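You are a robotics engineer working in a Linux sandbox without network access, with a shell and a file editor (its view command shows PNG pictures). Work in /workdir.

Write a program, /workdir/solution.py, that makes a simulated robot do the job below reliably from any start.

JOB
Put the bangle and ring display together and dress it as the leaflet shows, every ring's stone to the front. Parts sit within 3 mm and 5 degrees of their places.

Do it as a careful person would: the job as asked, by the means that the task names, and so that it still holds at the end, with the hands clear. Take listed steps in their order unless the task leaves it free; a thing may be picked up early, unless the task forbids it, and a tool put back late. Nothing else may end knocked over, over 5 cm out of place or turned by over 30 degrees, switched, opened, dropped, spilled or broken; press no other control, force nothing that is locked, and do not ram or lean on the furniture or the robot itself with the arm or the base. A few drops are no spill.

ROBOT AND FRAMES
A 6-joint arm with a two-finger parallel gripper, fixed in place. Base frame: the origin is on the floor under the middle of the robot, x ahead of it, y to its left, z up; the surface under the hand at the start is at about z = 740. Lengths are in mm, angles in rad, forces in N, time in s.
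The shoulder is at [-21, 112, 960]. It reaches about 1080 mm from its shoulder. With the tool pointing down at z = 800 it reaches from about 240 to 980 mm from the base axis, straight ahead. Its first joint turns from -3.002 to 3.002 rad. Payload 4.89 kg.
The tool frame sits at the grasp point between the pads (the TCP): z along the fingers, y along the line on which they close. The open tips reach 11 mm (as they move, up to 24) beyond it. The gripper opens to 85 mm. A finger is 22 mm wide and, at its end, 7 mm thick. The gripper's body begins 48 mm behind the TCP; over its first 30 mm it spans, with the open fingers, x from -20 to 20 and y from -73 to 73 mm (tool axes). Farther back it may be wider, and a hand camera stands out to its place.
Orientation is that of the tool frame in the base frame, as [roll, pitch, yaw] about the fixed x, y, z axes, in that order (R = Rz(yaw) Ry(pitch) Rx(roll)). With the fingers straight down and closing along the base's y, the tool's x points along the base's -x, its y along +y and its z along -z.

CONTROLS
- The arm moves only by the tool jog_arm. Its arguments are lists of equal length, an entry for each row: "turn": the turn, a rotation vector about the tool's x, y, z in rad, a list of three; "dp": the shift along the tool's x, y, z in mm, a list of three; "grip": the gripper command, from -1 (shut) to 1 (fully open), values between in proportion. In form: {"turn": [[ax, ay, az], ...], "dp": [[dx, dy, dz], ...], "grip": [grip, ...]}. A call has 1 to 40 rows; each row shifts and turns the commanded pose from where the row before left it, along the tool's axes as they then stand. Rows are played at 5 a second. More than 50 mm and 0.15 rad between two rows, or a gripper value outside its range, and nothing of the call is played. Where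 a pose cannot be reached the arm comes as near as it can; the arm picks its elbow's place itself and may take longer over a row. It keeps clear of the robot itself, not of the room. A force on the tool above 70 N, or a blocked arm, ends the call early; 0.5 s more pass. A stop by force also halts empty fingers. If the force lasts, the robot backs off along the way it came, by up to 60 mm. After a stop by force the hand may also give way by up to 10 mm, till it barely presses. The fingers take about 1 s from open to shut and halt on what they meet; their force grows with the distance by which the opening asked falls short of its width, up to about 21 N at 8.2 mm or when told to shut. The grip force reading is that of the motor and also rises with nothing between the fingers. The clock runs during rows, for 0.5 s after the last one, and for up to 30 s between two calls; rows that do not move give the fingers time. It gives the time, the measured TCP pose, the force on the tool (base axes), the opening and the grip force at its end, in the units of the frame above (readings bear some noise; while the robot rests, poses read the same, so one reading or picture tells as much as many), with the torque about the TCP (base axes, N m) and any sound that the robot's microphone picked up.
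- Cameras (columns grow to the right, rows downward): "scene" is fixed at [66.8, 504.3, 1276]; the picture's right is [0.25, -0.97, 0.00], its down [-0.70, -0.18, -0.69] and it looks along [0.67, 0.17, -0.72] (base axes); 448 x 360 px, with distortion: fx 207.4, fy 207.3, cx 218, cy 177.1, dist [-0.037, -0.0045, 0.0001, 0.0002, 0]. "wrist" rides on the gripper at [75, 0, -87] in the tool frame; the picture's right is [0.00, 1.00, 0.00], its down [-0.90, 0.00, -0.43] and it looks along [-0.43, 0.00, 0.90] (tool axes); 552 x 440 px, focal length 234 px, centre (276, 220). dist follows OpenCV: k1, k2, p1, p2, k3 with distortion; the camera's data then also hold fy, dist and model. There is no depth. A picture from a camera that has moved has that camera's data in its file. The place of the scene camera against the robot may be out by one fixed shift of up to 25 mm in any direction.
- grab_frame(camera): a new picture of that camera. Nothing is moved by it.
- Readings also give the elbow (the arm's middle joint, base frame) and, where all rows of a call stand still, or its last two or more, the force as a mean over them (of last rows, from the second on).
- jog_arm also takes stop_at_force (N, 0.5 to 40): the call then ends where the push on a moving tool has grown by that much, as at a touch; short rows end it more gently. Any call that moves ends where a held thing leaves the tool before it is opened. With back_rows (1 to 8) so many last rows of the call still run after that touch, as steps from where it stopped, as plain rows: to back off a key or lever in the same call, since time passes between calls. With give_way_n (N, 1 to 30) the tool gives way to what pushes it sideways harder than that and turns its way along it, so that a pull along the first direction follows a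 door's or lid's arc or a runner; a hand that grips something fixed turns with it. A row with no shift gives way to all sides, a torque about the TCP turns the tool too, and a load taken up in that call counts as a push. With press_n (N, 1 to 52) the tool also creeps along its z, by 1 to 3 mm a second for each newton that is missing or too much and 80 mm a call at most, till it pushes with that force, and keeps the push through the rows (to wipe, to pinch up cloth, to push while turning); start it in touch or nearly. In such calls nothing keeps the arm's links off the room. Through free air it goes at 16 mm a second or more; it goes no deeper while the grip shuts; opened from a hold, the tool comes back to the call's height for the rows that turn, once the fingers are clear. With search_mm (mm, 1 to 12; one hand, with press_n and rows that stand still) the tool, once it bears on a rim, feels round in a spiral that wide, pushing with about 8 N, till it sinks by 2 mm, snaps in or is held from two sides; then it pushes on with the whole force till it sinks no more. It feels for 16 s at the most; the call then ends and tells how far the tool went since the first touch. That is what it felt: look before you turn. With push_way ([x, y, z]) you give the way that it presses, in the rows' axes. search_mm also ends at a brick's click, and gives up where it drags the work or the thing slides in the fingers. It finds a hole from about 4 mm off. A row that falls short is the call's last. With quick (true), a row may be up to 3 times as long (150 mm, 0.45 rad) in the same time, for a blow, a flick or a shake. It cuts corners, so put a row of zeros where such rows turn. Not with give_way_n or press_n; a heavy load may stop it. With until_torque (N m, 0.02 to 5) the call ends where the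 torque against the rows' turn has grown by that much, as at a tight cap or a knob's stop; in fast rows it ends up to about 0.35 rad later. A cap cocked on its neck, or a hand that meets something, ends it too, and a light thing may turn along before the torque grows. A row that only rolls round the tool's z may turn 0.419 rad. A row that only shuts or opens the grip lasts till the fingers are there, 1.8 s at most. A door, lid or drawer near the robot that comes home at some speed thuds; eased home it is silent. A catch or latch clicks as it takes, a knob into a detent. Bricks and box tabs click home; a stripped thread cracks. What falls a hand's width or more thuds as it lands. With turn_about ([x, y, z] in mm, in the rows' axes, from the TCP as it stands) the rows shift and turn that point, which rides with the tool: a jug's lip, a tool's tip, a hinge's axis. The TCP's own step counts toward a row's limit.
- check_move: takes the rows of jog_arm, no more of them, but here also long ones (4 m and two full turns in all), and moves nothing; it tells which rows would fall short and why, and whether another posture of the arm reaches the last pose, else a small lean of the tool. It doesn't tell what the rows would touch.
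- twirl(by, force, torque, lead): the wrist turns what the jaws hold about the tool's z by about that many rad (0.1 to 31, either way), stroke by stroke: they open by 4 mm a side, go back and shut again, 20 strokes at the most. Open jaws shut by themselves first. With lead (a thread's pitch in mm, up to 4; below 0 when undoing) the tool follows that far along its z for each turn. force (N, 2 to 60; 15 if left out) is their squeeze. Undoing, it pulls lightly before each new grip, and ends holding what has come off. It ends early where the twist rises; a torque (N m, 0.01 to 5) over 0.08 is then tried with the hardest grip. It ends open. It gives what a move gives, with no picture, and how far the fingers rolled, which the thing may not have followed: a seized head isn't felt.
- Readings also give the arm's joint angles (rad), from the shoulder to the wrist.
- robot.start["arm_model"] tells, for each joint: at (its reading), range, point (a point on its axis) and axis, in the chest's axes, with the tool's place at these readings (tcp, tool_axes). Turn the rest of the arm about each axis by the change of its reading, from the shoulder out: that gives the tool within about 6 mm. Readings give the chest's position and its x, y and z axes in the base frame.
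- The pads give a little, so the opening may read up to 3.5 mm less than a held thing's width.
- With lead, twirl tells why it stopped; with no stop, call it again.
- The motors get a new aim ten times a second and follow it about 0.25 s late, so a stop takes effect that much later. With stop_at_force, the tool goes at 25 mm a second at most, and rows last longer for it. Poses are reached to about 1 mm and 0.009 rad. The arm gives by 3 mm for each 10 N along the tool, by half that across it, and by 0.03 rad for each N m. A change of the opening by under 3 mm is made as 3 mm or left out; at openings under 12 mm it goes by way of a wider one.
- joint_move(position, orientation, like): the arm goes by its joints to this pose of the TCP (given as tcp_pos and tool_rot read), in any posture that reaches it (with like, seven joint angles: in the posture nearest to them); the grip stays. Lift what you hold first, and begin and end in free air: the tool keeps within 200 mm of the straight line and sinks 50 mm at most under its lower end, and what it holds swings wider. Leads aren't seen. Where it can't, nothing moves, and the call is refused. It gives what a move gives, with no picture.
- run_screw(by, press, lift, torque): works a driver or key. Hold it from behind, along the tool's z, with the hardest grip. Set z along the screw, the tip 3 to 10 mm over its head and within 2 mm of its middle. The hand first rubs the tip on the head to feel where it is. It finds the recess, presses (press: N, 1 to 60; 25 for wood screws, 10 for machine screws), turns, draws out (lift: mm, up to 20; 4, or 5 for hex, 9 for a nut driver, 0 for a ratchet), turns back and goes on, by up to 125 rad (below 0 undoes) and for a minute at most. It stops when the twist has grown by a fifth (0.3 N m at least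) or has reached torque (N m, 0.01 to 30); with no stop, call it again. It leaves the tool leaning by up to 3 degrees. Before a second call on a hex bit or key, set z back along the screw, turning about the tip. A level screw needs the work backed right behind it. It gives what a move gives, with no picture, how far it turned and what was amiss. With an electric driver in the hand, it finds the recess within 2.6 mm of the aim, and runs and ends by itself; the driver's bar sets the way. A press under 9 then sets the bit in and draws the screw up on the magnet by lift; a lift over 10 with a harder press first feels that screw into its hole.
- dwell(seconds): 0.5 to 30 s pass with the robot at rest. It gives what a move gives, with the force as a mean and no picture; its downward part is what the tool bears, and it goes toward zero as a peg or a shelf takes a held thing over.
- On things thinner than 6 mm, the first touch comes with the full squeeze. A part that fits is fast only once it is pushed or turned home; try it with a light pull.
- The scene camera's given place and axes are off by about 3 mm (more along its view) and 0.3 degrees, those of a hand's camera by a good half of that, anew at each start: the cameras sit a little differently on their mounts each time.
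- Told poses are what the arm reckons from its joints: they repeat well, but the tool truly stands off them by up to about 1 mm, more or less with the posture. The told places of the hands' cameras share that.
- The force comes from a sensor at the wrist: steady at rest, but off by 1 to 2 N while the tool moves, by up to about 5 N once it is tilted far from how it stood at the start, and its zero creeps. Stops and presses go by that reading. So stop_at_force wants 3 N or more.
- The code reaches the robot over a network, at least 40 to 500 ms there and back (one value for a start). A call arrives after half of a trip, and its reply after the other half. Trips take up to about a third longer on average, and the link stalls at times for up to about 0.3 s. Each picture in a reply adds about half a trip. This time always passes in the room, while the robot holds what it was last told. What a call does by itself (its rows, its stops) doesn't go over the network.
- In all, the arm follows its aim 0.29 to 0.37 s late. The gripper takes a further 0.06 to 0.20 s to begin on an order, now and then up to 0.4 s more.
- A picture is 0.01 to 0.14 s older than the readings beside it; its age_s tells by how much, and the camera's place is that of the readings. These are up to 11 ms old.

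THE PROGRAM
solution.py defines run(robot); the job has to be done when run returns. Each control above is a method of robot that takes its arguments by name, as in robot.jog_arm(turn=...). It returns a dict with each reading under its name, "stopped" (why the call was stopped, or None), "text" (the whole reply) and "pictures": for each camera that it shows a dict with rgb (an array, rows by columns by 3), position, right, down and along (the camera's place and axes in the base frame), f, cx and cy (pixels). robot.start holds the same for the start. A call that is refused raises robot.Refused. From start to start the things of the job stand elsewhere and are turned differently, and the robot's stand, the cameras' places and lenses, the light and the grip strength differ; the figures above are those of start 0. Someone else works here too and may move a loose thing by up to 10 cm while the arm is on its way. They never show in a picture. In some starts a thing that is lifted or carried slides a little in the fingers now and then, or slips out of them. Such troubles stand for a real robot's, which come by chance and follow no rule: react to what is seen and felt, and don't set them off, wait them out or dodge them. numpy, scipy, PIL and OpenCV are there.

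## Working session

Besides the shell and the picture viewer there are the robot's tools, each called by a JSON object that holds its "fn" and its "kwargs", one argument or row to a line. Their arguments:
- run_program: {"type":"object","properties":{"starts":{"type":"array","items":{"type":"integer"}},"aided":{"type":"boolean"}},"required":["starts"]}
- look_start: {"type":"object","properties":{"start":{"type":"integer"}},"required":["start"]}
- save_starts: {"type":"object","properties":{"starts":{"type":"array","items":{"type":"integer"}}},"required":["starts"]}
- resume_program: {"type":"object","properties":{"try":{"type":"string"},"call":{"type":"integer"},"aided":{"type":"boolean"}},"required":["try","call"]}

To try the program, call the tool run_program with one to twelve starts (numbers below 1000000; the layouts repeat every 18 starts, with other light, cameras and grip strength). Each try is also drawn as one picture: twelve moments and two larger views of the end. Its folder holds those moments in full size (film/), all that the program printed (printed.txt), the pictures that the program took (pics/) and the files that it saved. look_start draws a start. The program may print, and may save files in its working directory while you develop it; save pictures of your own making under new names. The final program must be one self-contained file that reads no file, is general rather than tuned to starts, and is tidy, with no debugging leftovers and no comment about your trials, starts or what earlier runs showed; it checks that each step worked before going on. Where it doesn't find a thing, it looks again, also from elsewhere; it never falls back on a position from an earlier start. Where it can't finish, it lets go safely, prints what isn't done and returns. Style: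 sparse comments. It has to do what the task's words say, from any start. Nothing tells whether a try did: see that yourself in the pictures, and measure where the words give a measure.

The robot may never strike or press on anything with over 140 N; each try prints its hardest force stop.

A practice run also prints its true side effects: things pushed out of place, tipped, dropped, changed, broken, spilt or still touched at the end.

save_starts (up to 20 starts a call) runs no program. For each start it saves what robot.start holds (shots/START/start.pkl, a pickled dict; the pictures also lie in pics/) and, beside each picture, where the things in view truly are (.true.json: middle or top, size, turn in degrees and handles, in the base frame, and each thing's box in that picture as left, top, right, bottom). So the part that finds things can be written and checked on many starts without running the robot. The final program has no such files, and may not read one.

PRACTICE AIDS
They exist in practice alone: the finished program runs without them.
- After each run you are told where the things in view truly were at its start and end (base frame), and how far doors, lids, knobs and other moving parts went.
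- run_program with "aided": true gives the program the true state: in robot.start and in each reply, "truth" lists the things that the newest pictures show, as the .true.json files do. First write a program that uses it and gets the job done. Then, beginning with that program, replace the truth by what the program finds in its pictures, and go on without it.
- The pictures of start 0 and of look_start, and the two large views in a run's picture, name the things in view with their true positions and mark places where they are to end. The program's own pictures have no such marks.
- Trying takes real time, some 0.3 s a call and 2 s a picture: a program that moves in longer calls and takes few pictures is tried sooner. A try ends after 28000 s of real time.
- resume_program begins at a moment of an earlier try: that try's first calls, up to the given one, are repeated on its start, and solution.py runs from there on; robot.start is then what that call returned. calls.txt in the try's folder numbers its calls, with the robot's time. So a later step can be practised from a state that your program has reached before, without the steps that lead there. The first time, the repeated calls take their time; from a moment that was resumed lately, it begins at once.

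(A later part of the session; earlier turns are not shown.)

```bash
cd /workdir && cat src/a_geom.py src/b_parts.py src/c_arm.py
```

```text
"""Builds the bangle and ring display and dresses it as its leaflet shows."""
import copy
import itertools
import re
from contextlib import contextmanager, suppress
from functools import lru_cache

import cv2
import numpy as np
from scipy.spatial.transform import Rotation

TABLE = 740.0
X, Y, Z = np.eye(3)


class Trouble(Exception):
    """A step did not work out."""


# ---------------------------------------------------------------- geometry

def unit(v):
    return np.asarray(v, float) / np.linalg.norm(v)


def pose(p=(0, 0, 0), R=None):
    T = np.eye(4)
    T[:3, 3] = p
    if R is not None:
        T[:3, :3] = R
    return T


def shift(x=0.0, y=0.0, z=0.0):
    return pose((x, y, z))


def spin(axis, degrees):
    return pose(R=cv2.Rodrigues(np.asarray(axis, float) * np.radians(degrees))[0])


def inv(T):
    return pose(-T[:3, :3].T @ T[:3, 3], T[:3, :3].T)


def apply(T, P):
    return np.asarray(P, float) @ T[:3, :3].T + T[:3, 3]


def rotvec(R):
    return Rotation.from_matrix(R[:3, :3]).as_rotvec()


def angle(a, b):
    return np.degrees(np.arccos(np.clip(unit(a) @ unit(b), -1, 1)))


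def apart(A, B):
    return np.linalg.norm(A[:3, 3] - B[:3, 3])


def heading(v):
    return np.degrees(np.arctan2(v[1], v[0]))


def flat(x, y, yaw, z=0.0):
    return shift(x, y, TABLE + z) @ spin(Z, yaw)


def blend(A, B, t):
    turn = Rotation.from_rotvec(t * rotvec(inv(A) @ B)).as_matrix()
    return pose(A[:3, 3] + t * (B[:3, 3] - A[:3, 3]), A[:3, :3] @ turn)


def circle(radius, z, n=32):
    a = np.arange(n) * 2 * np.pi / n
    return np.stack([radius * np.cos(a), radius * np.sin(a), np.full(n, float(z))], 1)


class Box:
    def __init__(self, size, at=None, colour=None, rounding=0.0):
        self.half, self.rounding = np.array(size, float) / 2, rounding
        self.at = np.eye(4) if at is None else at
        self.colour = colour
        bulges = [unit(v) * rounding for v in itertools.product((0, 1), repeat=3) if any(v)] if rounding else [0]
        self.corners = np.array([signs * (self.half - rounding + bulge)
                                 for signs in itertools.product((-1, 1), repeat=3) for bulge in bulges])
        self.reach = np.linalg.norm(self.half)

    def distance(self, P):
        d = np.abs(P) - self.half + self.rounding
        return np.linalg.norm(np.maximum(d, 0), axis=-1) + np.minimum(d.max(-1), 0) - self.rounding

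    def skin(self, step):
        axes = [np.linspace(-h, h, int(np.ceil(2 * h / step)) + 1) for h in self.half]
        P = np.stack(np.meshgrid(*axes), -1).reshape(-1, 3)
        return P[self.distance(P) > -1e-6]


class Dome(Box):
    """Half an egg with these semi-axes, bulging towards -y."""

    def __init__(self, axes, at, colour):
        super().__init__(2 * np.array(axes), at, colour)
        hoops = np.vstack([circle(np.cos(a), -np.sin(a), 20) for a in np.linspace(0, 1.4, 6)])
        self.corners = hoops[:, (0, 2, 1)] * self.half

    def distance(self, P):
        return np.maximum((np.linalg.norm(P / self.half, axis=-1) - 1) * self.half.min(), P[..., 1])

    def skin(self, step):
        return self.corners[::7]


class Round:
    """A cylinder, cone, barrel or tube along z, with radius low at its foot and high at its top, which may be rounded."""

    def __init__(self, low, high, length, at=None, colour=None, bore=0.0, belly=0.0, rounding=0.0):
        self.low, self.high, self.h, self.bore, self.belly = low, high, length / 2, bore, belly
        self.at = np.eye(4) if at is None else at
        self.colour = colour
        levels = np.linspace(-self.h, self.h, 5 if belly else 2)
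        hoops = [(self.radius(z), z) for z in levels]
        if rounding:
            hoops[-1:] = [(high - rounding * (1 - np.cos(a)), self.h - rounding * (1 - np.sin(a)))
                          for a in np.linspace(0, np.pi / 2, 5)]
        self.corners = np.vstack([circle(r, z) for r, z in hoops])
        self.reach = np.hypot(max(low, high) + belly, self.h)

    def radius(self, z):
        t = np.clip(z / self.h, -1, 1)
        return self.low + (self.high - self.low) * (t + 1) / 2 + self.belly * (1 - t * t)

    def distance(self, P):
        r = np.hypot(P[..., 0], P[..., 1])
        side = r - self.radius(P[..., 2])
        if self.bore:
            side = np.maximum(side, self.bore - r)
        end = np.abs(P[..., 2]) - self.h
        outside = np.hypot(np.maximum(side, 0), np.maximum(end, 0))
        return outside + np.minimum(np.maximum(side, end), 0)

    def skin(self, step):
        levels = np.linspace(-self.h, self.h, int(np.ceil(2 * self.h / step)) + 1)
        hoops = [(self.radius(z), z) for z in levels]
        for z in (-self.h, self.h):
            hoops += [(r, z) for r in np.arange(self.bore, self.radius(z), step)]
        return np.vstack([circle(r, z, int(2 * np.pi * r / step) + 3) for r, z in hoops])


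def skin(solids, step):
    return np.vstack([apply(s.at, s.skin(step)) for s in solids])


def placed(solids, T):
    return [(s, T @ s.at) for s in solids]


def moved(solid, T):
    solid = copy.copy(solid)
    solid.at = T @ solid.at
    return solid


def distance(solids, P, far=60.0):
    """Distance of each point from the nearest of the placed solids, capped at far."""
    d = np.full(len(P), far)
    low, high = P.min(0), P.max(0)
    for s, T in solids:
        c = T[:3, 3]
        if np.linalg.norm(np.maximum(np.maximum(low - c, c - high), 0)) < s.reach + far:
            d = np.minimum(d, s.distance((P - c) @ T[:3, :3]))
    return d


# ---------------------------------------------------------------- the hand

def tip(width):
    """How far the finger tips reach beyond the TCP."""
    return float(np.interp(width, (0, 21, 30, 47, 60, 74, 85), (24, 24, 23.4, 21.3, 18.6, 15, 11)))


def link(a, b, depth, thickness):
    """A finger link between two (y, z) points."""
    a, b = np.array([0, *a]), np.array([0, *b])
    along = unit(b - a)
    at = pose((a + b) / 2, np.array([X, np.cross(along, X), along]).T)
    return Box((depth, thickness, np.linalg.norm(b - a) + thickness * 0.7), at)


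@lru_cache(None)
def hand(width):
    y, z = width / 2, tip(width)
    knee = (53 + 0.14 * width, -58 - 0.32 * width)
    finger = [Box((22, 7, 38), shift(0, y + 3.5, z - 19)),
              link((y + 7, z - 19), (y + 24, z - 50), 14, 9),
              link((y + 7, z - 40), (y + 24, z - 51), 27, 12),
              link((y + 8, z - 44), (13, -78), 39, 13),
              link((y + 25, z - 51), knee, 27, 13),
              link((31, -84), knee, 20, 13)]
    mirrored = [Box(2 * s.half, spin(Z, 180) @ s.at) for s in finger]
    return finger + mirrored + [Box((40, 44, 14), shift(z=-55)),
                                Box((40, 76, 20), shift(z=-70)),
                                Round(39, 39, 88, shift(z=-126)),
                                Box((26, 40, 44), shift(-46, 0, -97)),
                                Box((44, 14, 14), shift(54, 0, -109) @ spin(Y, -25.5)),
                                Box((28, 40, 26), shift(80, 0, -97) @ spin(Y, -25.5))]


OPEN_PADS = [Box((22, 1.2, 26), shift(0, y, -2), 'black') for y in (-43.1, 43.1)]


@lru_cache(None)
def hand_skin(width):
    """Points on the hand, and the room that each should be given."""
    solids = hand(width)
    room = [0, 1, 2, 2, 3, 3] * 2 + [2, 3, 4, 5, 5, 6]
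    points = [skin([s], 6 + 1.5 * r) for s, r in zip(solids, room)]
    return np.vstack(points), np.concatenate([np.full(len(p), r) for p, r in zip(points, room)])


# ---------------------------------------------------------------- the kit
# Board axes: x along the row of pins, y towards the socket, so the front is -y.

BOARD_TOP, PIN_HEIGHT, PIN_Y, SOCKET_Y = 30.0, 13.0, -48.0, 50.0
PIN_X = (-112.0, -56.0, 0.0, 56.0, 112.0)
POST_BODY, TENON, BLOCK, BAR_HALF, BAR_RADIUS = 120.0, 22.0, 46.0, 128.0, 22.0
BANGLE_RADIUS, BANGLE_BORE, BANGLE_WIDTH = 37.0, 32.5, 15.0
CONE_RADIUS, CONE_FOOT, CONE_LOW, CONE_HIGH = 15.4, 16.5, 13.0, 3.0
RING_RADIUS, RING_BORE, RING_HEIGHT = 11.5, 9.0, 9.0
CONE_HEIGHTS = {'short': 52.0, 'medium': 68.0, 'tall': 84.0}

# What the leaflet shows, in its order: places along the bar, and the pins from the left.
BANGLE_STEPS = ({'gilt': -54.0, 'red': 54.0}, {'green': -97.0, 'blue': 97.0})
CONE_ROW = ('short', 'medium', 'tall', 'medium', 'short')
RING_STEPS = (('orange', 'blue'), ('purple',), ('green', 'pink'))
RING_ROW = sum(RING_STEPS, ())


@lru_cache(None)
def shape(kind, variant=None):
    if kind == 'board':
        pins = [Round(2.5, 2.5, PIN_HEIGHT, shift(x, PIN_Y, BOARD_TOP + PIN_HEIGHT / 2)) for x in PIN_X]
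        return [Box((300, 170, BOARD_TOP), shift(z=BOARD_TOP / 2), 'wood', 1.5)] + pins
    if kind == 'post':
        tenons = [Box((16, 16, TENON), shift(z=s * (POST_BODY + TENON) / 2), 'beech', 1.0) for s in (-1, 1)]
        return [Box((28, 28, POST_BODY), None, 'wood', 1.5)] + tenons
    if kind == 'bar':
        arm = BAR_HALF - BLOCK / 2
        arms = [Round(BAR_RADIUS, BAR_RADIUS, arm, spin(Y, turn) @ shift(z=BAR_HALF - arm / 2), 'cream', rounding=7.0)
                for turn in (-90, 90)]
        return [Box((BLOCK,) * 3, None, 'wood', 2.5)] + arms
    if kind == 'bangle':
        return [Round(35.6, 35.6, BANGLE_WIDTH, None, variant + ' glossy', BANGLE_BORE, 1.7)]
    if kind == 'cone':
        h = CONE_HEIGHTS[variant] - 1
        return [Round(CONE_RADIUS, CONE_RADIUS, CONE_FOOT, shift(z=CONE_FOOT / 2), 'wood'),
                Round(CONE_LOW, CONE_HIGH, h - CONE_FOOT, shift(z=(h + CONE_FOOT) / 2), 'cream')]
    if kind == 'ring':
        facets = [Box((13.5, 3, 0.1), shift(0, -12.5, z), 'silver shiny') for z in (-4.3, 4.3)]
        return [Round(11.1, 11.1, RING_HEIGHT, None, variant + ' shiny', RING_BORE, 0.7),
                Box((13.5, 3, 8.6), shift(y=-12.5)), Dome((5.7, 5, 3.8), shift(y=-14), variant + ' glossy')] + facets
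    if kind == 'leaflet':
        return [Box((423, 2, 303), spin(X, -29.6) @ shift(0, 1, 151.5), 'paper'),
                Box((423, 165, 2), shift(0, 82.5, 1))]
    raise ValueError(kind)


class Part:
    def __init__(self, kind, variant=None, T=None, pin=None):
        self.kind, self.variant, self.T, self.pin = kind, variant, T, pin
        self.shape = shape(kind, variant)
        self.mounted = False
        self.last = None

    def __str__(self):
        return f'{self.variant} {self.kind}' if self.variant else self.kind

    def solids(self, T=None):
        return placed(self.shape, self.T if T is None else T)

    @property
    def skin(self):
        return part_skin(self.kind, self.variant)


@lru_cache(None)
def part_skin(kind, variant):
    return skin(shape(kind, variant), 5 if kind in ('ring', 'cone') else 8)


@lru_cache(None)
def symmetries(kind):
    """The turns that leave a part looking the same."""
    yaws = {'post': 90, 'bar': 180, 'bangle': 15, 'cone': 15}.get(kind, 360)
    flips = (0, 180) if kind in ('post', 'bangle', 'ring') else (0,)
    return [spin(Y, flip) @ spin(Z, yaw) for flip in flips for yaw in range(0, 360, yaws)]


def most_like(T, place, kind):
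    """Of the poses that a part of this kind can have at a place, the one turned most like T."""
    return max((place @ S for S in symmetries(kind)), key=lambda P: np.sum(P[:3, :3] * T[:3, :3]))


def home(part):
    """Where a part belongs, in the board's frame."""
    bar = shift(0, SOCKET_Y, BOARD_TOP + POST_BODY + BLOCK / 2)
    if part.kind == 'post':
        return shift(0, SOCKET_Y, BOARD_TOP + POST_BODY / 2)
    if part.kind == 'bar':
        return bar
    if part.kind == 'bangle':
        return on_bar({**BANGLE_STEPS[0], **BANGLE_STEPS[1]}[part.variant])
    if part.kind == 'cone':
        return shift(PIN_X[part.pin], PIN_Y, BOARD_TOP)
    return on_cone(part.pin)


def on_cone(pin):
    """A ring seated on the cone of this pin, in the board's frame."""
    rise = (CONE_HEIGHTS[CONE_ROW[pin]] - CONE_FOOT) * (CONE_LOW - RING_BORE) / (CONE_LOW - CONE_HIGH)
    return shift(PIN_X[pin], PIN_Y, BOARD_TOP + CONE_FOOT + rise + RING_HEIGHT / 2 - 1.2)


def on_bar(x):
    """A bangle hanging from the bar, in the board's frame."""
    return shift(x, SOCKET_Y, BOARD_TOP + POST_BODY + BLOCK / 2 + BAR_RADIUS - BANGLE_BORE) @ spin(Y, 90)


def near(part, T, tolerance):
    """Whether the part stands at T, to within tolerance at every point."""
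    P = np.array([(0, 0, 0), (0, 0, 37.0)]) if part.kind in ('bangle', 'cone') else part.skin
    return np.linalg.norm(apply(part.T, P) - apply(T, P), axis=1).max() < tolerance


# ---------------------------------------------------------------- the arm

class Linkage:
    """Kinematics of the six joints, elbow up and wrist unflipped."""

    def __init__(self, start):
        model = start['arm_model']
        self.joints = [i for i, (low, high) in enumerate(model['range']) if high > low]
        self.low, self.high = np.array(model['range'])[self.joints].T
        P, axes = (np.array(model[key])[self.joints] for key in ('point', 'axis'))
        self.base = P[0] + start['chest position']
        self.upper, self.fore = (np.linalg.norm(np.cross(P[i + 1] - P[i], axes[1])) for i in (1, 2))
        self.side = (P[4] - P[0]) @ axes[1]
        self.wrist = abs((P[5] - P[3]) @ axes[4])
        self.length = abs((model['tcp'] - P[4]) @ axes[5])

    def chain(self, q):
        e = np.array([np.cos(q[0]), np.sin(q[0]), 0])
        n = np.array([-e[1], e[0], 0])
        elbow = self.base + self.upper * (e * np.sin(q[1]) + Z * np.cos(q[1]))
        knuckle = elbow + self.fore * (e * np.sin(q[1] + q[2]) + Z * np.cos(q[1] + q[2]))
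        rise = q[3] - q[1] - q[2]
        u = e * np.cos(rise) + Z * np.sin(rise)
        z = (e * np.sin(rise) - Z * np.cos(rise)) * np.sin(q[4]) + n * np.cos(q[4])
        return n, u, z, elbow, knuckle, knuckle + self.side * n + self.wrist * u

    def forward(self, q):
        _, u, z, _, _, wrist = self.chain(q)
        x = -u * np.cos(q[5]) - np.cross(z, u) * np.sin(q[5])
        return pose(wrist + self.length * z, np.array([x, np.cross(z, x), z]).T)

    def inverse(self, T, spare=0.06):
        x, z = T[:3, 0], T[:3, 2]
        w = T[:3, 3] - self.length * z - self.base
        r = np.hypot(w[0], w[1])
        if r < self.side + 40:
            return None
        pan = np.arctan2(w[1], w[0]) - np.arcsin(self.side / r)
        e = np.array([np.cos(pan), np.sin(pan), 0])
        n = np.array([-e[1], e[0], 0])
        if abs(z @ n) > 0.95:
            return None
        u = unit(np.cross(z, n))
        a, b = (w - self.wrist * u) @ e, (w - self.wrist * u)[2]
        c = (a * a + b * b - self.upper ** 2 - self.fore ** 2) / (2 * self.upper * self.fore)
        if abs(c) > 1 or u @ e < -0.3:
            return None
        elbow = np.arccos(c)
        lift = np.arctan2(a, b) - np.arctan2(self.fore * np.sin(elbow), self.upper + self.fore * c)
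        q = np.array([pan, lift, elbow, lift + elbow + np.arctan2(u[2], u @ e), np.arccos(z @ n),
                      np.arctan2(-x @ np.cross(z, u), -x @ u)])
        return q if np.all((q > self.low + spare) & (q < self.high - spare)) else None

    @staticmethod
    def mast_room(q):
        """How much farther the upper arm may lean back before it meets the mast behind the robot."""
        return q[1] - np.interp(q[0], (-2.1, -1.7, 0.1, 0.5, 0.9, 1.2, 1.5, 1.8, 2.1, 2.4),
                                (0.4, -0.6, -0.6, -0.34, -0.26, -0.23, -0.14, -0.05, 0.07, 0.3))

    def spheres(self, q):
        """Centres and radii that cover the upper arm and forearm, and the wrist."""
        n, u, z, elbow, knuckle, wrist = self.chain(q)

        def string(*runs):
            P = [np.linspace(a, b, count) for a, b, count, _ in runs]
            return np.vstack(P), np.concatenate([np.full(count, r) for _, _, count, r in runs])

        corner = knuckle + self.side * n
        inner = string((self.base - 150 * Z, self.base + 20 * Z, 4, 75),
                       (self.base + 138 * n, elbow + 138 * n, 11, 62),
                       (elbow - 20 * n, elbow + 138 * n, 4, 62))
        forearm = string((elbow, knuckle, 13, 46))
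        outer = string((knuckle - 25 * n, corner, 6, 47), (corner - 25 * u, wrist, 5, 47),
                       (wrist - 25 * z, wrist + 70 * z, 4, 44))
        return inner, forearm, outer


class Arm:
    """Moves the robot and keeps its latest readings."""

    def __init__(self, robot):
        self.robot = robot
        self.links = Linkage(robot.start)
        self.read(robot.start)
        self.aim = self.T
        self.grip = 1.0
        self.mount = inv(self.T) @ camera_pose(robot.start['pictures']['wrist'])

    def read(self, reply):
        self.reply = reply
        self.T = pose(reply['tcp_pos'], Rotation.from_euler('xyz', reply['tool_rot']).as_matrix())
        self.q = np.array(reply['joint angles'])[self.links.joints]
        self.width = reply['width']
        self.force = np.array(reply['force'])
        return reply['stopped']

    def rows(self, poses):
        steps = [inv(a) @ b for a, b in zip([self.aim] + poses, poses)]
        return {'turn': [rotvec(s).tolist() for s in steps], 'dp': [s[:3, 3].tolist() for s in steps],
                'grip': [self.grip] * len(steps)}

    def follow(self, poses, **options):
        """Plays one row for each pose; returns why it stopped, or None."""
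        for i in range(0, len(poses), 40):
            chunk = poses[i:i + 40]
            stopped = self.read(self.robot.jog_arm(**self.rows(chunk), **options))
            if not stopped and 'out of reach' in self.reply['text']:
                stopped = 'a pose is out of reach'
            self.aim = self.T if stopped or 'press_n' in options else chunk[-1]
            if stopped:
                return stopped
        if np.linalg.norm(self.force) < 8:
            self.aim = blend(self.aim, self.T, 0.15 if apart(self.aim, self.T) < 4 else 1.0)
        return None

    def refused(self, path):
        """The first posture of a joint path that the robot's own body rules out, or None."""
        shares = np.linspace(0, 1, 36 // (len(path) - 1) + 1)[1:]
        postures = [a + (b - a) * t for a, b in zip(path, path[1:]) for t in shares]
        if any(self.links.mast_room(q) < 0.1 or q[2] > 2.4 for q in postures):
            with suppress(self.robot.Refused):
                reply = self.robot.check_move(**self.rows([self.links.forward(q) for q in postures]))
                row = re.search(r'fall short: row (\d+)', reply['text'])
                return postures[int(row.group(1)) - 1] if row else None
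        return None

    def line(self, T, step=25.0, rest=1, **options):
        D = inv(self.aim) @ T
        n = int(max(np.linalg.norm(D[:3, 3]) / step, np.linalg.norm(rotvec(D)) / 0.1)) + 1
        return self.follow([blend(self.aim, T, (i + 1) / n) for i in range(n)] + [T] * rest, **options)

    def run_path(self, path, T):
        """Follows a joint path that ends at the pose T, easing in and out of each corner."""
        poses = []
        for a, b in zip(path, path[1:]):
            probe = [self.links.forward(a + (b - a) * t) for t in np.linspace(0, 1, 13)]
            steps = [inv(A) @ B for A, B in zip(probe, probe[1:])]
            rate = max(max(np.linalg.norm(s[:3, 3]) / 44, np.linalg.norm(rotvec(s)) / 0.13) for s in steps)
            n = int(12 * rate) + 3
            speed = np.minimum(np.minimum(np.arange(1, n + 1), np.arange(n, 0, -1)), 2.0)
            poses += [self.links.forward(a + (b - a) * t) for t in np.cumsum(speed) / speed.sum()]
        return self.follow(poses[:-1] + [T, T])

    def jaws(self, opening):
        self.grip = float(np.clip(opening / 42.5 - 1, -1, 1))
        return self.follow([self.aim] * 2)


# ---------------------------------------------------------------- room and routes

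class Room:
    """What stands where, and how much room that leaves the arm."""

    def __init__(self, links):
        self.links = links
        self.parts = []
        self.ground = None
        self.barred = []
        self.fixed = placed([Box((390, 380, 200))], shift(-5, 0, links.base[2] - 260))

    def solids(self, without=()):
        return self.fixed + [s for p in self.parts if p not in without and p.T is not None for s in p.solids()]

    @staticmethod
    def unlike(a, b):
        return np.linalg.norm((a - b) * (1, 1, 1, 0.4, 0.4, 0.2))

    def bar(self, q, now):
        """Rules out the postures round q, but not the present one."""
        self.barred.append((q, min(0.25, 0.8 * self.unlike(q, now))))

    def allows(self, q, spare=0.0):
        return (q is not None and self.links.mast_room(q) > spare
                and all(self.unlike(q, centre) > radius for centre, radius in self.barred))

    def mark_ground(self):
        """Notes the stretch of table that the kit covers."""
        P = np.vstack([apply(T, s.corners) for p in self.parts if p.T is not None for s, T in p.solids()])
        self.ground = cv2.convexHull(P[:, :2].astype(np.float32))

    def on_ground(self, points):
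        return all(cv2.pointPolygonTest(self.ground, (float(x), float(y)), True) > -40 for x, y, _ in points)

    def stray(self, points):
        """How far the points lie outside the space between the robot and the kit."""
        if self.ground is None:
            return 0.0
        around = circle(300, 0, 8)[:, None, :2] + self.links.base[:2]
        fence = cv2.convexHull(np.vstack([self.ground, around]).astype(np.float32))
        return max(0.0, *(-cv2.pointPolygonTest(fence, (float(p[0]), float(p[1])), True) for p in points))

    def gap(self, T, width, solids, load=None, q=None):
        """Least clearance of arm, hand and load at the tool pose T: from things, and from the table."""
        q = self.links.inverse(T) if q is None else q
        if q is None:
            return -99.0, -99.0
        points, room = hand_skin(int(round(width)))
        P = apply(T, points)
        things, table = (distance(solids, P) - room).min(), (P[:, 2] - room).min() - TABLE
        if load is not None:
            L = apply(T, load)
            things = min(things, distance(solids, L).min())
            P = np.vstack([P[::5], L[::3]])
        else:
            P = P[::5]
        inner, forearm, outer = self.links.spheres(q)
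        C, r = (np.concatenate(v) for v in zip(inner, forearm, outer))
        things = min(things, (distance(solids, C[4:], 130.0) - r[4:]).min() - 4)
        table = min(table, (C[4:, 2] - r[4:]).min() - TABLE - 12)
        for A, spare, (B, radii) in ((P, 12, inner), (P, 8, forearm), (outer[0], 60, inner)):
            things = min(things, (np.linalg.norm(A[:, None] - B, axis=2) - radii).min() - spare)
        return things, table

    def raised(self, q, height):
        """A posture higher by height, drawn in or pushed out as far as its reach asks."""
        T = shift(z=height) @ self.links.forward(q)
        inward = unit((self.links.base - T[:3, 3]) * (1, 1, 0))
        for pull in sorted(range(-220, 240, 20), key=abs):
            r = self.links.inverse(pose(inward * pull) @ T, 0.0)
            if self.allows(r, 0.08) and r[2] > min(q[2], 0.45) and abs(r[5] - q[5]) < 1.5:
                return r
        return q


class Route:
    """A joint path with room to spare that keeps well above the table between its ends, where it can."""

    MARGIN = 22.0

    def __init__(self, room, start, goal, width, load):
        self.room, self.links, self.solids = room, room.links, room.solids()
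        self.start, self.goal, self.width, self.load = start, goal, width, load
        self.ends = [self.gaps(q) for q in (start, goal)]
        self.height, self.known = 0.0, {}

    def gaps(self, q):
        T = self.links.forward(q)
        things, table = self.room.gap(T, self.width, self.solids, self.load, q)
        if self.load is not None:
            table = min(table, apply(T, self.load)[:, 2].min() - TABLE)
        return T[:3, 3], things, table

    def free(self, q):
        """Whether a posture has room enough; close to the ends it needs little more than they have."""
        point, things, table = self.gaps(q)
        room = min(self.MARGIN, *(0.7 * min(*gaps, self.MARGIN) - 1.5 + 0.12 * np.linalg.norm(point - end)
                                  for end, *gaps in self.ends))
        rise = min(self.height, *(above - 30 + 0.8 * np.linalg.norm((point - end)[:2]) for end, _, above in self.ends))
        return things >= room and table >= max(room, rise) and self.room.allows(q)

    def passable(self, a, b):
        key = a.tobytes() + b.tobytes()
            turn = np.abs(b - a)
            n = int((apart(self.links.forward(a), self.links.forward(b)) + 130 * turn[3:].sum() + 150 * turn[:3].sum()) / 22) + 2
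            self.known[key] = all(self.free(a + (b - a) * i / n) for i in sorted(range(1, n), key=lambda i: i % 4))

    def arch(self, a, b):
        """A path from a to b that goes straight, or up, across and down."""
        for level in TABLE + np.array([0, 80, 130, 170, 220, 290, 360]):
            rises = [(q, level - self.links.forward(q)[2, 3]) for q in (a, b)]
            path = [a, *(self.room.raised(q, rise) for q, rise in rises if rise > 0), b]
            if all(self.passable(*leg) for leg in zip(path, path[1:])):
                return path
        return None

    def exits(self, q):
        """The posture q, and roomy ones that can be reached straight from it."""
        random, T, found = np.random.default_rng(len(self.room.barred)), self.links.forward(q), []
        for size in np.tile((0.5, 1.0, 1.5), 30):
            step = random.normal(0, 45, 3) + (0, 0, 50) - T[:3, 2] * random.uniform(0, 90)
            r = self.links.inverse(pose(size * step) @ T @ spin(unit(random.normal(size=3)), size * random.uniform(0, 20)))
            if r is not None and abs(r[5] - q[5]) < 1.5 and len(found) < 16 and self.free(r) and self.passable(q, r):
                found.append(r)
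        return [q] + sorted(found, key=lambda r: 20 * self.room.unlike(q, r) - min(self.gaps(r)[1:]))[:7]

    def detour(self):
        pairs = itertools.product(enumerate(self.exits(self.start)), enumerate(self.exits(self.goal)))
        for (_, a), (_, b) in sorted(pairs, key=lambda pair: pair[0][0] + pair[1][0]):
            path = self.arch(a, b)
            if path:
                return [self.start, *path, self.goal]
        return None

    def find(self):
        for height in (95.0, 0.0):
            self.height, self.known = height, {}
            path = self.arch(self.start, self.goal) or self.detour()
            if path:
                return [q for q, before in zip(path[:-1], [None] + path) if q is not before and q is not self.goal] + [self.goal]
        return None
```

```bash
cd /workdir && cat src/d_vision.py src/e_find.py
```

```text
# ---------------------------------------------------------------- pictures

# Hue and its half range in the plane of (log R/G, log B/G), and the strengths where a colour begins and is sure.
COLOURS = {'wood': (-33, 22, 0.08, 0.17), 'beech': (-75, 32, 0.12, 0.22), 'gilt': (-72, 20, 0.2, 0.42),
           'red': (-8, 16, 0.35, 0.65), 'green': (-152, 35, 0.06, 0.3), 'blue': (120, 30, 0.08, 0.35),
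           'orange': (-41, 20, 0.15, 0.55), 'purple': (66, 27, 0.07, 0.3), 'pink': (14, 27, 0.07, 0.22),
           'cream': (-62, 30, 0.04, 0.085)}


def ramp(v, low, high):
    return np.clip((v - low) / (high - low), 0, 1)


def sample(image, uv):
    rows = uv.reshape(-1, 1, 2).astype(np.float32)
    parts = [cv2.remap(image, rows[i:i + 30000], None, cv2.INTER_LINEAR, borderMode=cv2.BORDER_CONSTANT)
             for i in range(0, len(rows), 30000)]
    return np.concatenate(parts).reshape(uv.shape[:-1] + image.shape[2:])


def camera_pose(picture):
    axes = Rotation.from_matrix(np.array([picture[k] for k in ('right', 'down', 'along')]).T)
    return pose(picture['position'], axes.as_matrix())


def table_grey(pictures):
    """The commonest near-neutral colour, which is the table's."""
    rgb = np.vstack([cv2.blur(p['rgb'], (5, 5))[::4, ::4].reshape(-1, 3) for p in pictures]) + 4.0
    rgb = rgb[(rgb[:, 1] > 0.6 * np.percentile(rgb[:, 1], 60)) & (rgb.max(1) < 250)]
    tint = np.log(rgb[:, [0, 2]] / rgb[:, [1]])
    centre = np.zeros(2)
    for radius in (0.2, 0.12, 0.08, 0.05, 0.04):
        near = np.linalg.norm(tint - centre, axis=1) < radius
        if near.any():
            centre, grey = np.median(tint[near], axis=0), np.median(rgb[near, 1])
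    return grey * np.exp([centre[0], 0, centre[1]])


class View:
    """One picture with its camera; the hand is masked out of the wrist camera's."""

    def __init__(self, picture, grey, tool=None, width=None):
        self.f, self.centre = picture['f'], np.array([picture['cx'], picture['cy']])
        self.K = np.array([[self.f, 0, self.centre[0]], [0, self.f, self.centre[1]], [0, 0, 1]])
        self.picture, rgb = picture, picture['rgb']
        if picture.get('dist') is not None:
            lens = self.K.copy()
            lens[1, 1] = picture.get('fy', self.f)
            rgb = cv2.undistort(rgb, lens, np.array(picture['dist'], float), None, self.K)
        self.rgb = rgb.astype(np.float32)
        self.told = self.camera = camera_pose(picture)
        self.tool, self.width = tool, width
        level = np.log((cv2.GaussianBlur(self.rgb, (0, 0), 0.6) + 4) / grey.astype(np.float32))
        a, b = level[..., 0] - level[..., 1], level[..., 2] - level[..., 1]
        self.light, self.strength, self.hue = level.mean(2), np.hypot(a, b), np.degrees(np.arctan2(b, a))
        self.maps = {}
        self.open = np.zeros(rgb.shape[:2], np.float32)
        self.open[2:-2, 2:-2] = 1
        if tool is not None:
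            self.open *= 1 - self.cover(placed(hand(int(round(width)))[:-2], tool), 3)

    def pixels(self, Q):
        return Q[..., :2] / np.maximum(Q[..., 2:], 1.0) * self.f + self.centre

    def project(self, P):
        Q = apply(inv(self.camera), P)
        return np.where(Q[..., 2:] > 20, self.pixels(Q), -99.0)

    def on_level(self, uv, z):
        uv = np.asarray(uv, float)
        rays = np.concatenate([(uv - self.centre) / self.f, np.ones(uv.shape[:-1] + (1,))], -1) @ self.camera[:3, :3].T
        return self.camera[:3, 3] + rays * (z - self.camera[2, 3]) / np.minimum(rays[..., 2:], -1e-3)

    def nearness(self):
        """A weight for each pixel that falls off with the distance of the table it shows."""
        rows, columns = self.open.shape
        table = self.on_level(np.stack(np.meshgrid(np.linspace(0, columns, 24), np.linspace(0, rows, 24)), -1), TABLE)
        far = np.linalg.norm(table - self.camera[:3, 3], axis=2)
        return cv2.resize(((300 / np.maximum(far, 200)) ** 2 * (far < 1800)).astype(np.float32), (columns, rows))

    def cover(self, solids, grow=0):
        mask = np.zeros(self.rgb.shape[:2], np.uint8)
        for s, T in solids:
            Q = apply(inv(self.camera) @ T, s.corners)
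            if Q[:, 2].min() < 10:
                Q = apply(inv(self.camera) @ T, s.skin(s.reach / 8))
                Q = Q[Q[:, 2] > 10]
            if len(Q) > 2:
                cv2.fillConvexPoly(mask, cv2.convexHull(np.round(self.pixels(Q)).astype(np.int32)), 1)
        return cv2.dilate(mask, np.ones((2 * grow + 1,) * 2, np.uint8))

    def masking(self, solids):
        view = copy.copy(self)
        view.open = self.open * (1 - self.cover(solids, 3))
        return view

    def colour(self, name):
        """How surely each pixel shows the named material."""
        if name not in self.maps:
            light, strength = self.light, self.strength
            if name == 'black':
                sure = ramp(-light, 0.35, 0.7)
            elif name == 'paper':
                sure = ramp(light, 0.15, 0.33) * ramp(-strength, -0.3, -0.18)
            elif name.startswith('silver'):
                sure = ramp(light, 0.1, 0.35) * ramp(-strength, -0.2, -0.1)
            elif name == 'bare':
                sure = ramp(-np.abs(light + 0.15), -0.6, -0.45) * ramp(-strength, -0.16, -0.1)
            elif name == 'print':
                busy = cv2.GaussianBlur(np.abs(light - cv2.GaussianBlur(light, (0, 0), 1.5)).clip(0, 0.1), (0, 0), 5)
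                sure = ramp(busy, 0.012, 0.03) * ramp(cv2.GaussianBlur(self.colour('paper'), (0, 0), 4), 0.1, 0.4)
            else:
                plain = name.split()[0]
                hue, spread, low, high = COLOURS[plain]
                off = np.abs((self.hue - hue + 180) % 360 - 180)
                sure = ramp(-off, -spread, -0.6 * spread) * ramp(strength, low, high)
                if name != plain:
                    pale = ramp(-off, -1.3 * spread, -0.8 * spread) * ramp(strength, 0.06, 0.2)
                    beside = cv2.dilate(ramp(sure, 0.3, 0.7), np.ones((5, 5)))
                    sure = np.maximum(sure, beside * np.maximum(pale * ramp(light, -0.3, 0.0), ramp(light, 0.35, 0.6)))
                elif name == 'wood':
                    sure *= ramp(-light, -0.4, -0.2) * ramp(-strength, -0.9, -0.65)
                elif name == 'beech':
                    sure *= ramp(light, -0.45, -0.15)
                elif name == 'cream':
                    sure = np.maximum(sure * ramp(light, -0.55, -0.3), np.maximum(
                        ramp(light, 0.35, 0.5), ramp(self.rgb.min(2), 225, 245))) * ramp(-strength, -0.27, -0.2)
            self.maps[name] = sure.astype(np.float32)
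        return self.maps[name]


# ---------------------------------------------------------------- fitting shapes to pictures

def rim(view, points, C, spacing=2.5):
    """Points in the picture along the outline of a convex cloud, with their outward normals."""
    Q = apply(C, points)
    ahead, behind = Q[Q[:, 2] > 15][:, None], Q[Q[:, 2] <= 15][None]
    cuts = ahead + (behind - ahead) * (ahead[..., 2:] - 15) / (ahead[..., 2:] - behind[..., 2:])
    Q = np.vstack([ahead[:, 0], cuts.reshape(-1, 3)])
    if len(Q) < 3:
        return np.zeros((0, 3)), np.zeros((0, 2))
    uv = view.pixels(Q)
    a = cv2.convexHull(uv.astype(np.float32), returnPoints=False)[:, 0]
    b = np.roll(a, -1)
    edge = uv[b] - uv[a]
    length = np.linalg.norm(edge, axis=1) + 1e-9
    ends = np.cumsum(length)
    at = np.linspace(0, ends[-1], max(int(ends[-1] / spacing), 12), endpoint=False) + 1e-6
    i = np.searchsorted(ends, at).clip(0, len(ends) - 1)
    t = (1 - (ends[i] - at) / length[i])[:, None]
    inside = np.flatnonzero(np.all(np.abs(uv[a[i]] + t * edge[i] - view.centre) < view.centre - 4, axis=1))
    inside = inside[::len(inside) // 260 + 1]
    i, t = i[inside], t[inside]
    first, second = Q[a[i]], Q[b[i]]
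    t = t * first[:, 2:] / (t * first[:, 2:] + (1 - t) * second[:, 2:])
    normal = edge[i][:, ::-1] * (1, -1) / length[i, None]
    normal *= np.sign(np.sum(normal * (uv[a[i]] - uv.mean(0)), axis=1))[:, None]
    return apply(inv(C), first + t * (second - first)), normal


def mouth(view, tube, C):
    """The edges round a bore: a ring's bore is lined with metal, a bangle's shows what lies behind it."""
    hoops = sorted((apply(tube.at, circle(tube.bore, z)) for z in (-tube.h, tube.h)),
                   key=lambda hoop: np.linalg.norm(apply(C, hoop.mean(0))))
    for own, other in (hoops,) if tube.bore == RING_BORE else (hoops, hoops[::-1]):
        P, N = rim(view, own, C)
        fence = view.pixels(apply(C, other)).astype(np.float32)
        keep = np.array([tube.bore == RING_BORE or cv2.pointPolygonTest(fence, tuple(uv), False) >= 0
                         for uv in view.pixels(apply(C, P))], bool)
        yield P[keep], -N[keep]


def outline(view, solids, C, others=()):
    """Visible outline points of a shape whose pose in the camera's frame is C, solid by solid."""
    found = []
    for s in solids:
        if s.colour is None:
            continue
        P, N = rim(view, apply(s.at, s.corners), C)
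        if len(P) == 0:
            continue
        if getattr(s, 'bore', 0):
            for H, M in mouth(view, s, C):
                P, N = np.vstack([P, H]), np.vstack([N, M])
        uv = view.pixels(apply(C, P))
        keep = sample(view.open, uv) > 0.99
        P, N = P[keep], N[keep]
        if len(P):
            W = apply(view.camera @ C, P)
            towards = view.camera[:3, 3] - W
            towards /= np.linalg.norm(towards, axis=1)[:, None]
            steps = np.cumsum(np.linspace(1.0, 12.0, 36))
            rays = (W[:, None] + towards[:, None] * steps[:, None]).reshape(-1, 3)
            near = placed([o for o in solids if o is not s], view.camera @ C) + list(others)
            clear = distance(near, rays, 1.0).reshape(len(P), -1).min(1) > -0.25
            if s.colour in ('wood', 'cream'):
                alike = view.cover([(o, T) for o, T in near if o.colour == s.colour])
                clear &= sample(alike, uv[keep] + 2.5 * N) == 0
            if clear.any():
                found.append((s, P[clear], N[clear]))
    return found


def edges(view, colour, uv, normal, radius):
    """How far along each normal the material ends, and how clearly."""
    t = np.arange(-radius - 3, radius + 3.01, 0.5)
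    at = uv[:, None] + normal[:, None] * t[:, None]
    along = normal[:, None, ::-1] * (0.7, -0.7)
    one, other = sample(view.rgb, at + along), sample(view.rgb, at - along)
    rgb = (one + other) / 2
    sure = sample(view.colour(colour), at)
    n = len(t) - 12
    inner = sum(sure[:, k:k + n] for k in (1, 2, 3, 4)) / 4
    outer = sum(sure[:, k:k + n] for k in (8, 9, 10, 11)) / 4
    step = np.linalg.norm(rgb[:, 2:] - rgb[:, :-2], axis=2)
    middle = step[:, 5:5 + n]
    peak = (middle >= step[:, 4:4 + n]) & (middle >= step[:, 6:6 + n])
    clarity = np.maximum(inner - outer, 0) + 0.1 * inner
    if colour.endswith('shiny'):
        # Glints hide the colour, so any crisp edge that runs the right way counts.
        clarity = np.maximum(clarity, 0.6 * ramp(middle - np.linalg.norm(one - other, axis=2)[:, 6:-6], 2, 10))
    merit = peak * clarity * np.sqrt(middle) * np.exp(-0.5 * (t[6:-6] / (radius + 0.5)) ** 2)
    row, best = np.arange(len(uv)), merit.argmax(1)
    left, top, right = (step[row, best + k] for k in (4, 5, 6))
    fine = np.clip(0.25 * (right - left) / np.maximum(2 * top - left - right, 1e-6), -0.25, 0.25)
    return t[6 + best] + fine, np.minimum(1.6 * clarity[row, best], 1) * ramp(top, 2, 10) * (merit[row, best] > 0)


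def solve(sightings, spread, radii, others=()):
    """Finds the parameters x that lay the outlines of sightings(x) on their edges.

    sightings(x) lists (view, solids, pose in the camera's frame); spread is the prior on x.
    """
    spread = np.array(spread, float)
    free = np.flatnonzero(spread)
    x = np.zeros(len(spread))
    for radius in radii:
        marks = []
        for i, (view, solids, C) in enumerate(sightings(x)):
            for s, P, N in outline(view, solids, C, others):
                uv = view.pixels(apply(C, P))
                offset, weight = edges(view, s.colour, uv, N, radius)
                marks.append((i, P, N, np.sum(uv * N, axis=1) + offset, weight))
        if not marks:
            break
        weight = np.concatenate([m[4] for m in marks])

        def misses(x):
            seen = sightings(x)
            return np.concatenate([np.sum(seen[i][0].pixels(apply(seen[i][2], P)) * N, axis=1) - goal
                                   for i, P, N, goal, _ in marks])

        r = misses(x)
        J = np.stack([(misses(x + 0.01 * np.eye(len(x))[k]) - r) / 0.01 for k in free], 1)
        dx = np.zeros(len(free))
        for scale in (radius, radius / 2, radius / 4, radius / 4):
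            w = weight / (1 + ((r + J @ dx) / max(scale, 0.6)) ** 2) ** 2
            prior = 1 / spread[free] ** 2
            dx = -np.linalg.solve(J.T @ (J * w[:, None]) + np.diag(prior), J.T @ (w * r) + prior * x[free])
        x[free] += dx
    return x


def nudge(x):
    """The pose for three shifts in mm and three turns in degrees."""
    return pose(x[:3], cv2.Rodrigues(np.radians(x[3:6]))[0])


ON_TABLE = (30, 30, 0, 0, 0, 25)


def refine(solids, T, views, spread=ON_TABLE, frame=None, radii=(6, 4, 3, 2, 2), others=()):
    """The pose near T that fits the views best.

    It moves along and about the axes of frame, as freely as spread says: six sizes, or rows of likely nudges.
    """
    frame = pose(T[:3, 3]) if frame is None else frame
    rest = inv(frame) @ T
    eyes = [inv(v.camera) @ frame for v in views]
    ways = np.array(spread if np.ndim(spread) == 2 else np.diag(spread), float)
    sizes = np.linalg.norm(ways, axis=1)
    ways /= np.maximum(sizes, 1e-9)[:, None]

    def sightings(x):
        there = nudge(x @ ways) @ rest
        return [(v, solids, eye @ there) for v, eye in zip(views, eyes)]

    return frame @ nudge(solve(sightings, sizes, radii, others) @ ways) @ rest


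def ballots(solids, T, views, others, slack):
    """For each visible solid: its material, how well each outline point lies on an edge, and what ways it pins down."""
    for view in views:
        C = inv(view.camera) @ T
        for s, P, N in outline(view, solids, C, others):
            uv = view.pixels(apply(C, P))
            offset, weight = edges(view, s.colour, uv, N, 2)
            normals = np.c_[N, np.sum(N * (view.centre - uv), axis=1) / view.f] @ C[:3, :3]
            yield s.colour, weight * ramp(-np.abs(offset), -slack - 0.6, -slack + 0.4), normals


def support(solids, T, views, others=(), slack=1.2):
    """The share of the visible outline that lies on a fitting edge, and the number of points judged."""
    votes = {}
    for colour, vote, _ in ballots(solids, T, views, others, slack):
        votes.setdefault(colour, []).append(vote)
    if not votes:
        return 0.0, 0
    votes = [np.concatenate(v) for v in votes.values()]
    mean = np.average([np.log(v.mean() + 0.04) for v in votes], weights=[len(v) ** 0.5 for v in votes])
    return float(np.exp(mean) - 0.04), sum(map(len, votes))


def anchored(solids, T, views, others=(), slack=1.5):
    """The share of fitting outline along the shape's x or along its y, whichever is less."""
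    fitting, judged = np.zeros(2), np.full(2, 4.0)
    for _, vote, normals in ballots(solids, T, views, others, slack):
        fitting += vote @ normals[:, :2] ** 2
        judged += (normals[:, :2] ** 2).sum(0)
    return (fitting / judged).min()


# ---------------------------------------------------------------- finding things

def resting(kind, variant, upset=False):
    """The ways a part can lie on a level top, each with the range of yaws to try."""
    if not upset:
        return [{'board': (np.eye(4), 180), 'post': (shift(z=14) @ spin(X, 90), 180), 'bar': (shift(z=23), 180),
                 'bangle': (shift(z=7.5), 0), 'cone': (np.eye(4), 0), 'ring': (shift(z=4.5), 360)}[kind]]
    if kind == 'cone':
        droop = np.degrees(np.arctan2(CONE_RADIUS - CONE_HIGH, CONE_HEIGHTS[variant] - CONE_FOOT))
        lying = shift(z=CONE_RADIUS) @ spin(X, 90) @ shift(z=-CONE_FOOT / 2)
        return [(lying, 360), (shift(0, -8, 0) @ spin(X, droop) @ shift(0, 8, 0) @ lying, 360)]
    if kind == 'bangle':
        return [(shift(z=BANGLE_RADIUS) @ spin(X, 90), 180)]
    if kind == 'ring':
        return [(shift(z=RING_RADIUS) @ spin(X, 90) @ spin(Z, 50), 360)]
    return []


class Chart:
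    """Colour evidence from several views, on level grids over the table."""

    def __init__(self, views, centre, half, cell, hidden=()):
        self.views, self.cell = views, cell
        steps = np.arange(-half, half + 1, cell)
        self.xy = np.stack(np.meshgrid(centre[0] + steps, centre[1] + steps), -1)
        self.weights = [v.nearness() * v.open * (1 - v.cover(hidden, 2)) for v in views]
        self.layers = {}

    def layer(self, colour, z):
        if (colour, z) not in self.layers:
            plane = np.array([[self.cell, 0, self.xy[0, 0, 0]], [0, self.cell, self.xy[0, 0, 1]], [0, 0, z], [0, 0, 1]])
            total = sum(cv2.warpPerspective(cv2.merge([v.colour(colour) * w, w]), v.K @ inv(v.camera)[:3] @ plane,
                                            self.xy.shape[:2], flags=cv2.INTER_LINEAR | cv2.WARP_INVERSE_MAP)
                        for v, w in zip(self.views, self.weights))
            self.layers[colour, z] = total[..., 0] / (total[..., 1] + 0.05)
        return self.layers[colour, z]

    def bare(self, solids):
        """The distance of each cell from all but bare table and these solids."""
        cells = np.concatenate([self.xy, np.full(self.xy.shape[:2] + (1,), TABLE + 10)], 2)
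        under = distance(solids, cells.reshape(-1, 3)).reshape(cells.shape[:2]) < 30
        empty = ((self.layer('bare', TABLE) > 0.6) | under).astype(np.uint8)
        return cv2.distanceTransform(empty, cv2.DIST_L2, 3) * self.cell

    def cells(self, points):
        return (points[:, :2] - self.xy[0, 0]) / self.cell

    def spots(self, solids, rest, yaws, count):
        """Likely poses of a shape that lies like rest, best first, each with its score."""
        points = apply(rest, skin(solids, 6))
        radius = np.linalg.norm(points[:, :2], axis=1).max()
        steps = np.arange(-int((radius + 16) / self.cell), int((radius + 16) / self.cell) + 1) * self.cell
        grid = np.stack(np.meshgrid(steps, steps), -1).reshape(-1, 2)
        colours = {s.colour.split()[0] for s in solids if s.colour} - {'silver'}
        slices = []
        for colour in colours:
            own = placed([s for s in solids if s.colour and s.colour.startswith(colour)], rest)
            heights = np.concatenate([apply(T, s.corners)[:, 2] for s, T in own])
            shares = (0.75,) if np.ptp(heights) < 33 else (0.2, 0.5, 0.75)
            for share in shares:
                z = round(heights.min() + share * np.ptp(heights))
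                d = distance(own, np.c_[grid, np.full(len(grid), z)]).reshape(len(steps), -1)
                inside, halo = ramp(-d, -self.cell * 0.7, 0), (d > 4.5) & (d < 14)
                if inside.any():
                    slices.append((self.layer(colour, z), (inside / inside.sum() - halo / halo.sum()).astype(np.float32),
                                   1 / len(shares) / len(colours)))
        angles = np.linspace(0, yaws, max(1, int(np.radians(yaws) * radius / 7)), endpoint=False)
        middle = (len(steps) // 2,) * 2
        best, turn = np.full(self.xy.shape[:2], -1.0), np.zeros(self.xy.shape[:2])
        for yaw in angles:
            M = cv2.getRotationMatrix2D(middle, -yaw, 1)
            score = sum(w * cv2.filter2D(layer, -1, cv2.warpAffine(kernel, M, kernel.shape), borderType=cv2.BORDER_CONSTANT)
                        for layer, kernel, w in slices)
            turn[score > best] = yaw
            best = np.maximum(best, score)
        found = []
        for _ in range(count):
            i = np.unravel_index(best.argmax(), best.shape)
            if best[i] < 0.08:
                break
            found.append((float(best[i]), shift(*self.xy[i]) @ spin(Z, turn[i]) @ rest))
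            best[np.linalg.norm(self.xy - self.xy[i], axis=2) < 22] = -1
        return found


def nearest_views(views, point, count=4):
    """The closest views that have the point in sight."""
    seeing = [v for v in views if sample(v.open, v.project(point[None]))[0] > 0.5]
    return sorted(seeing, key=lambda v: np.linalg.norm(v.camera[:3, 3] - point))[:count]


def find_leaflet(views):
    """Tries each long side of the printed white patch in each view as the leaflet's lower edge."""
    solids, trials, patches = shape('leaflet'), [], []
    for view in views:
        printed = view.colour('print') * view.open
        white = ((view.colour('paper') * view.open > 0.5) & (cv2.dilate(printed, np.ones((15, 15))) > 0.7)).astype(np.uint8)
        count, labels = cv2.connectedComponents(cv2.morphologyEx(white, cv2.MORPH_CLOSE, np.ones((3, 3))))
        hulls = [cv2.convexHull(cv2.findNonZero((labels == i).astype(np.uint8)))
                 for i in np.argsort(np.bincount(labels.ravel())[1:])[-4:] + 1]
        hull = max(hulls, key=cv2.contourArea, default=None)
        if hull is None or cv2.contourArea(hull) < 1500:
            continue
        patches.append((view, cv2.fillConvexPoly(np.zeros_like(white), hull, 1)[::3, ::3] * view.open[::3, ::3]))
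        corners = view.on_level(cv2.approxPolyDP(hull, 2.5, True)[:, 0], TABLE)
        for a, b in zip(corners, np.roll(corners, -1, 0)):
            if 60 < np.linalg.norm(b - a) < 460:
                along = unit(a - b)
                trials += [flat(*middle[:2], heading(along)) for middle in (a - 211 * along, b + 211 * along)]

    def overlap(T):
        faces = [(v.cover(placed(solids[:1], T))[::3, ::3] * v.open[::3, ::3], patch) for v, patch in patches]
        return np.mean([(face * patch).sum() / np.maximum(face, patch).sum() for face, patch in faces])

    fits = [refine(solids, T, views, radii=(12, 9, 6, 4, 2)) for T in sorted(trials, key=overlap)[-3:]]
    best = max(fits, key=lambda T: overlap(T) + support(solids, T, views, slack=2.0)[0], default=None)
    return best if best is not None and min(overlap(best), support(solids, best, views, slack=2.0)[0]) > 0.45 else None
```

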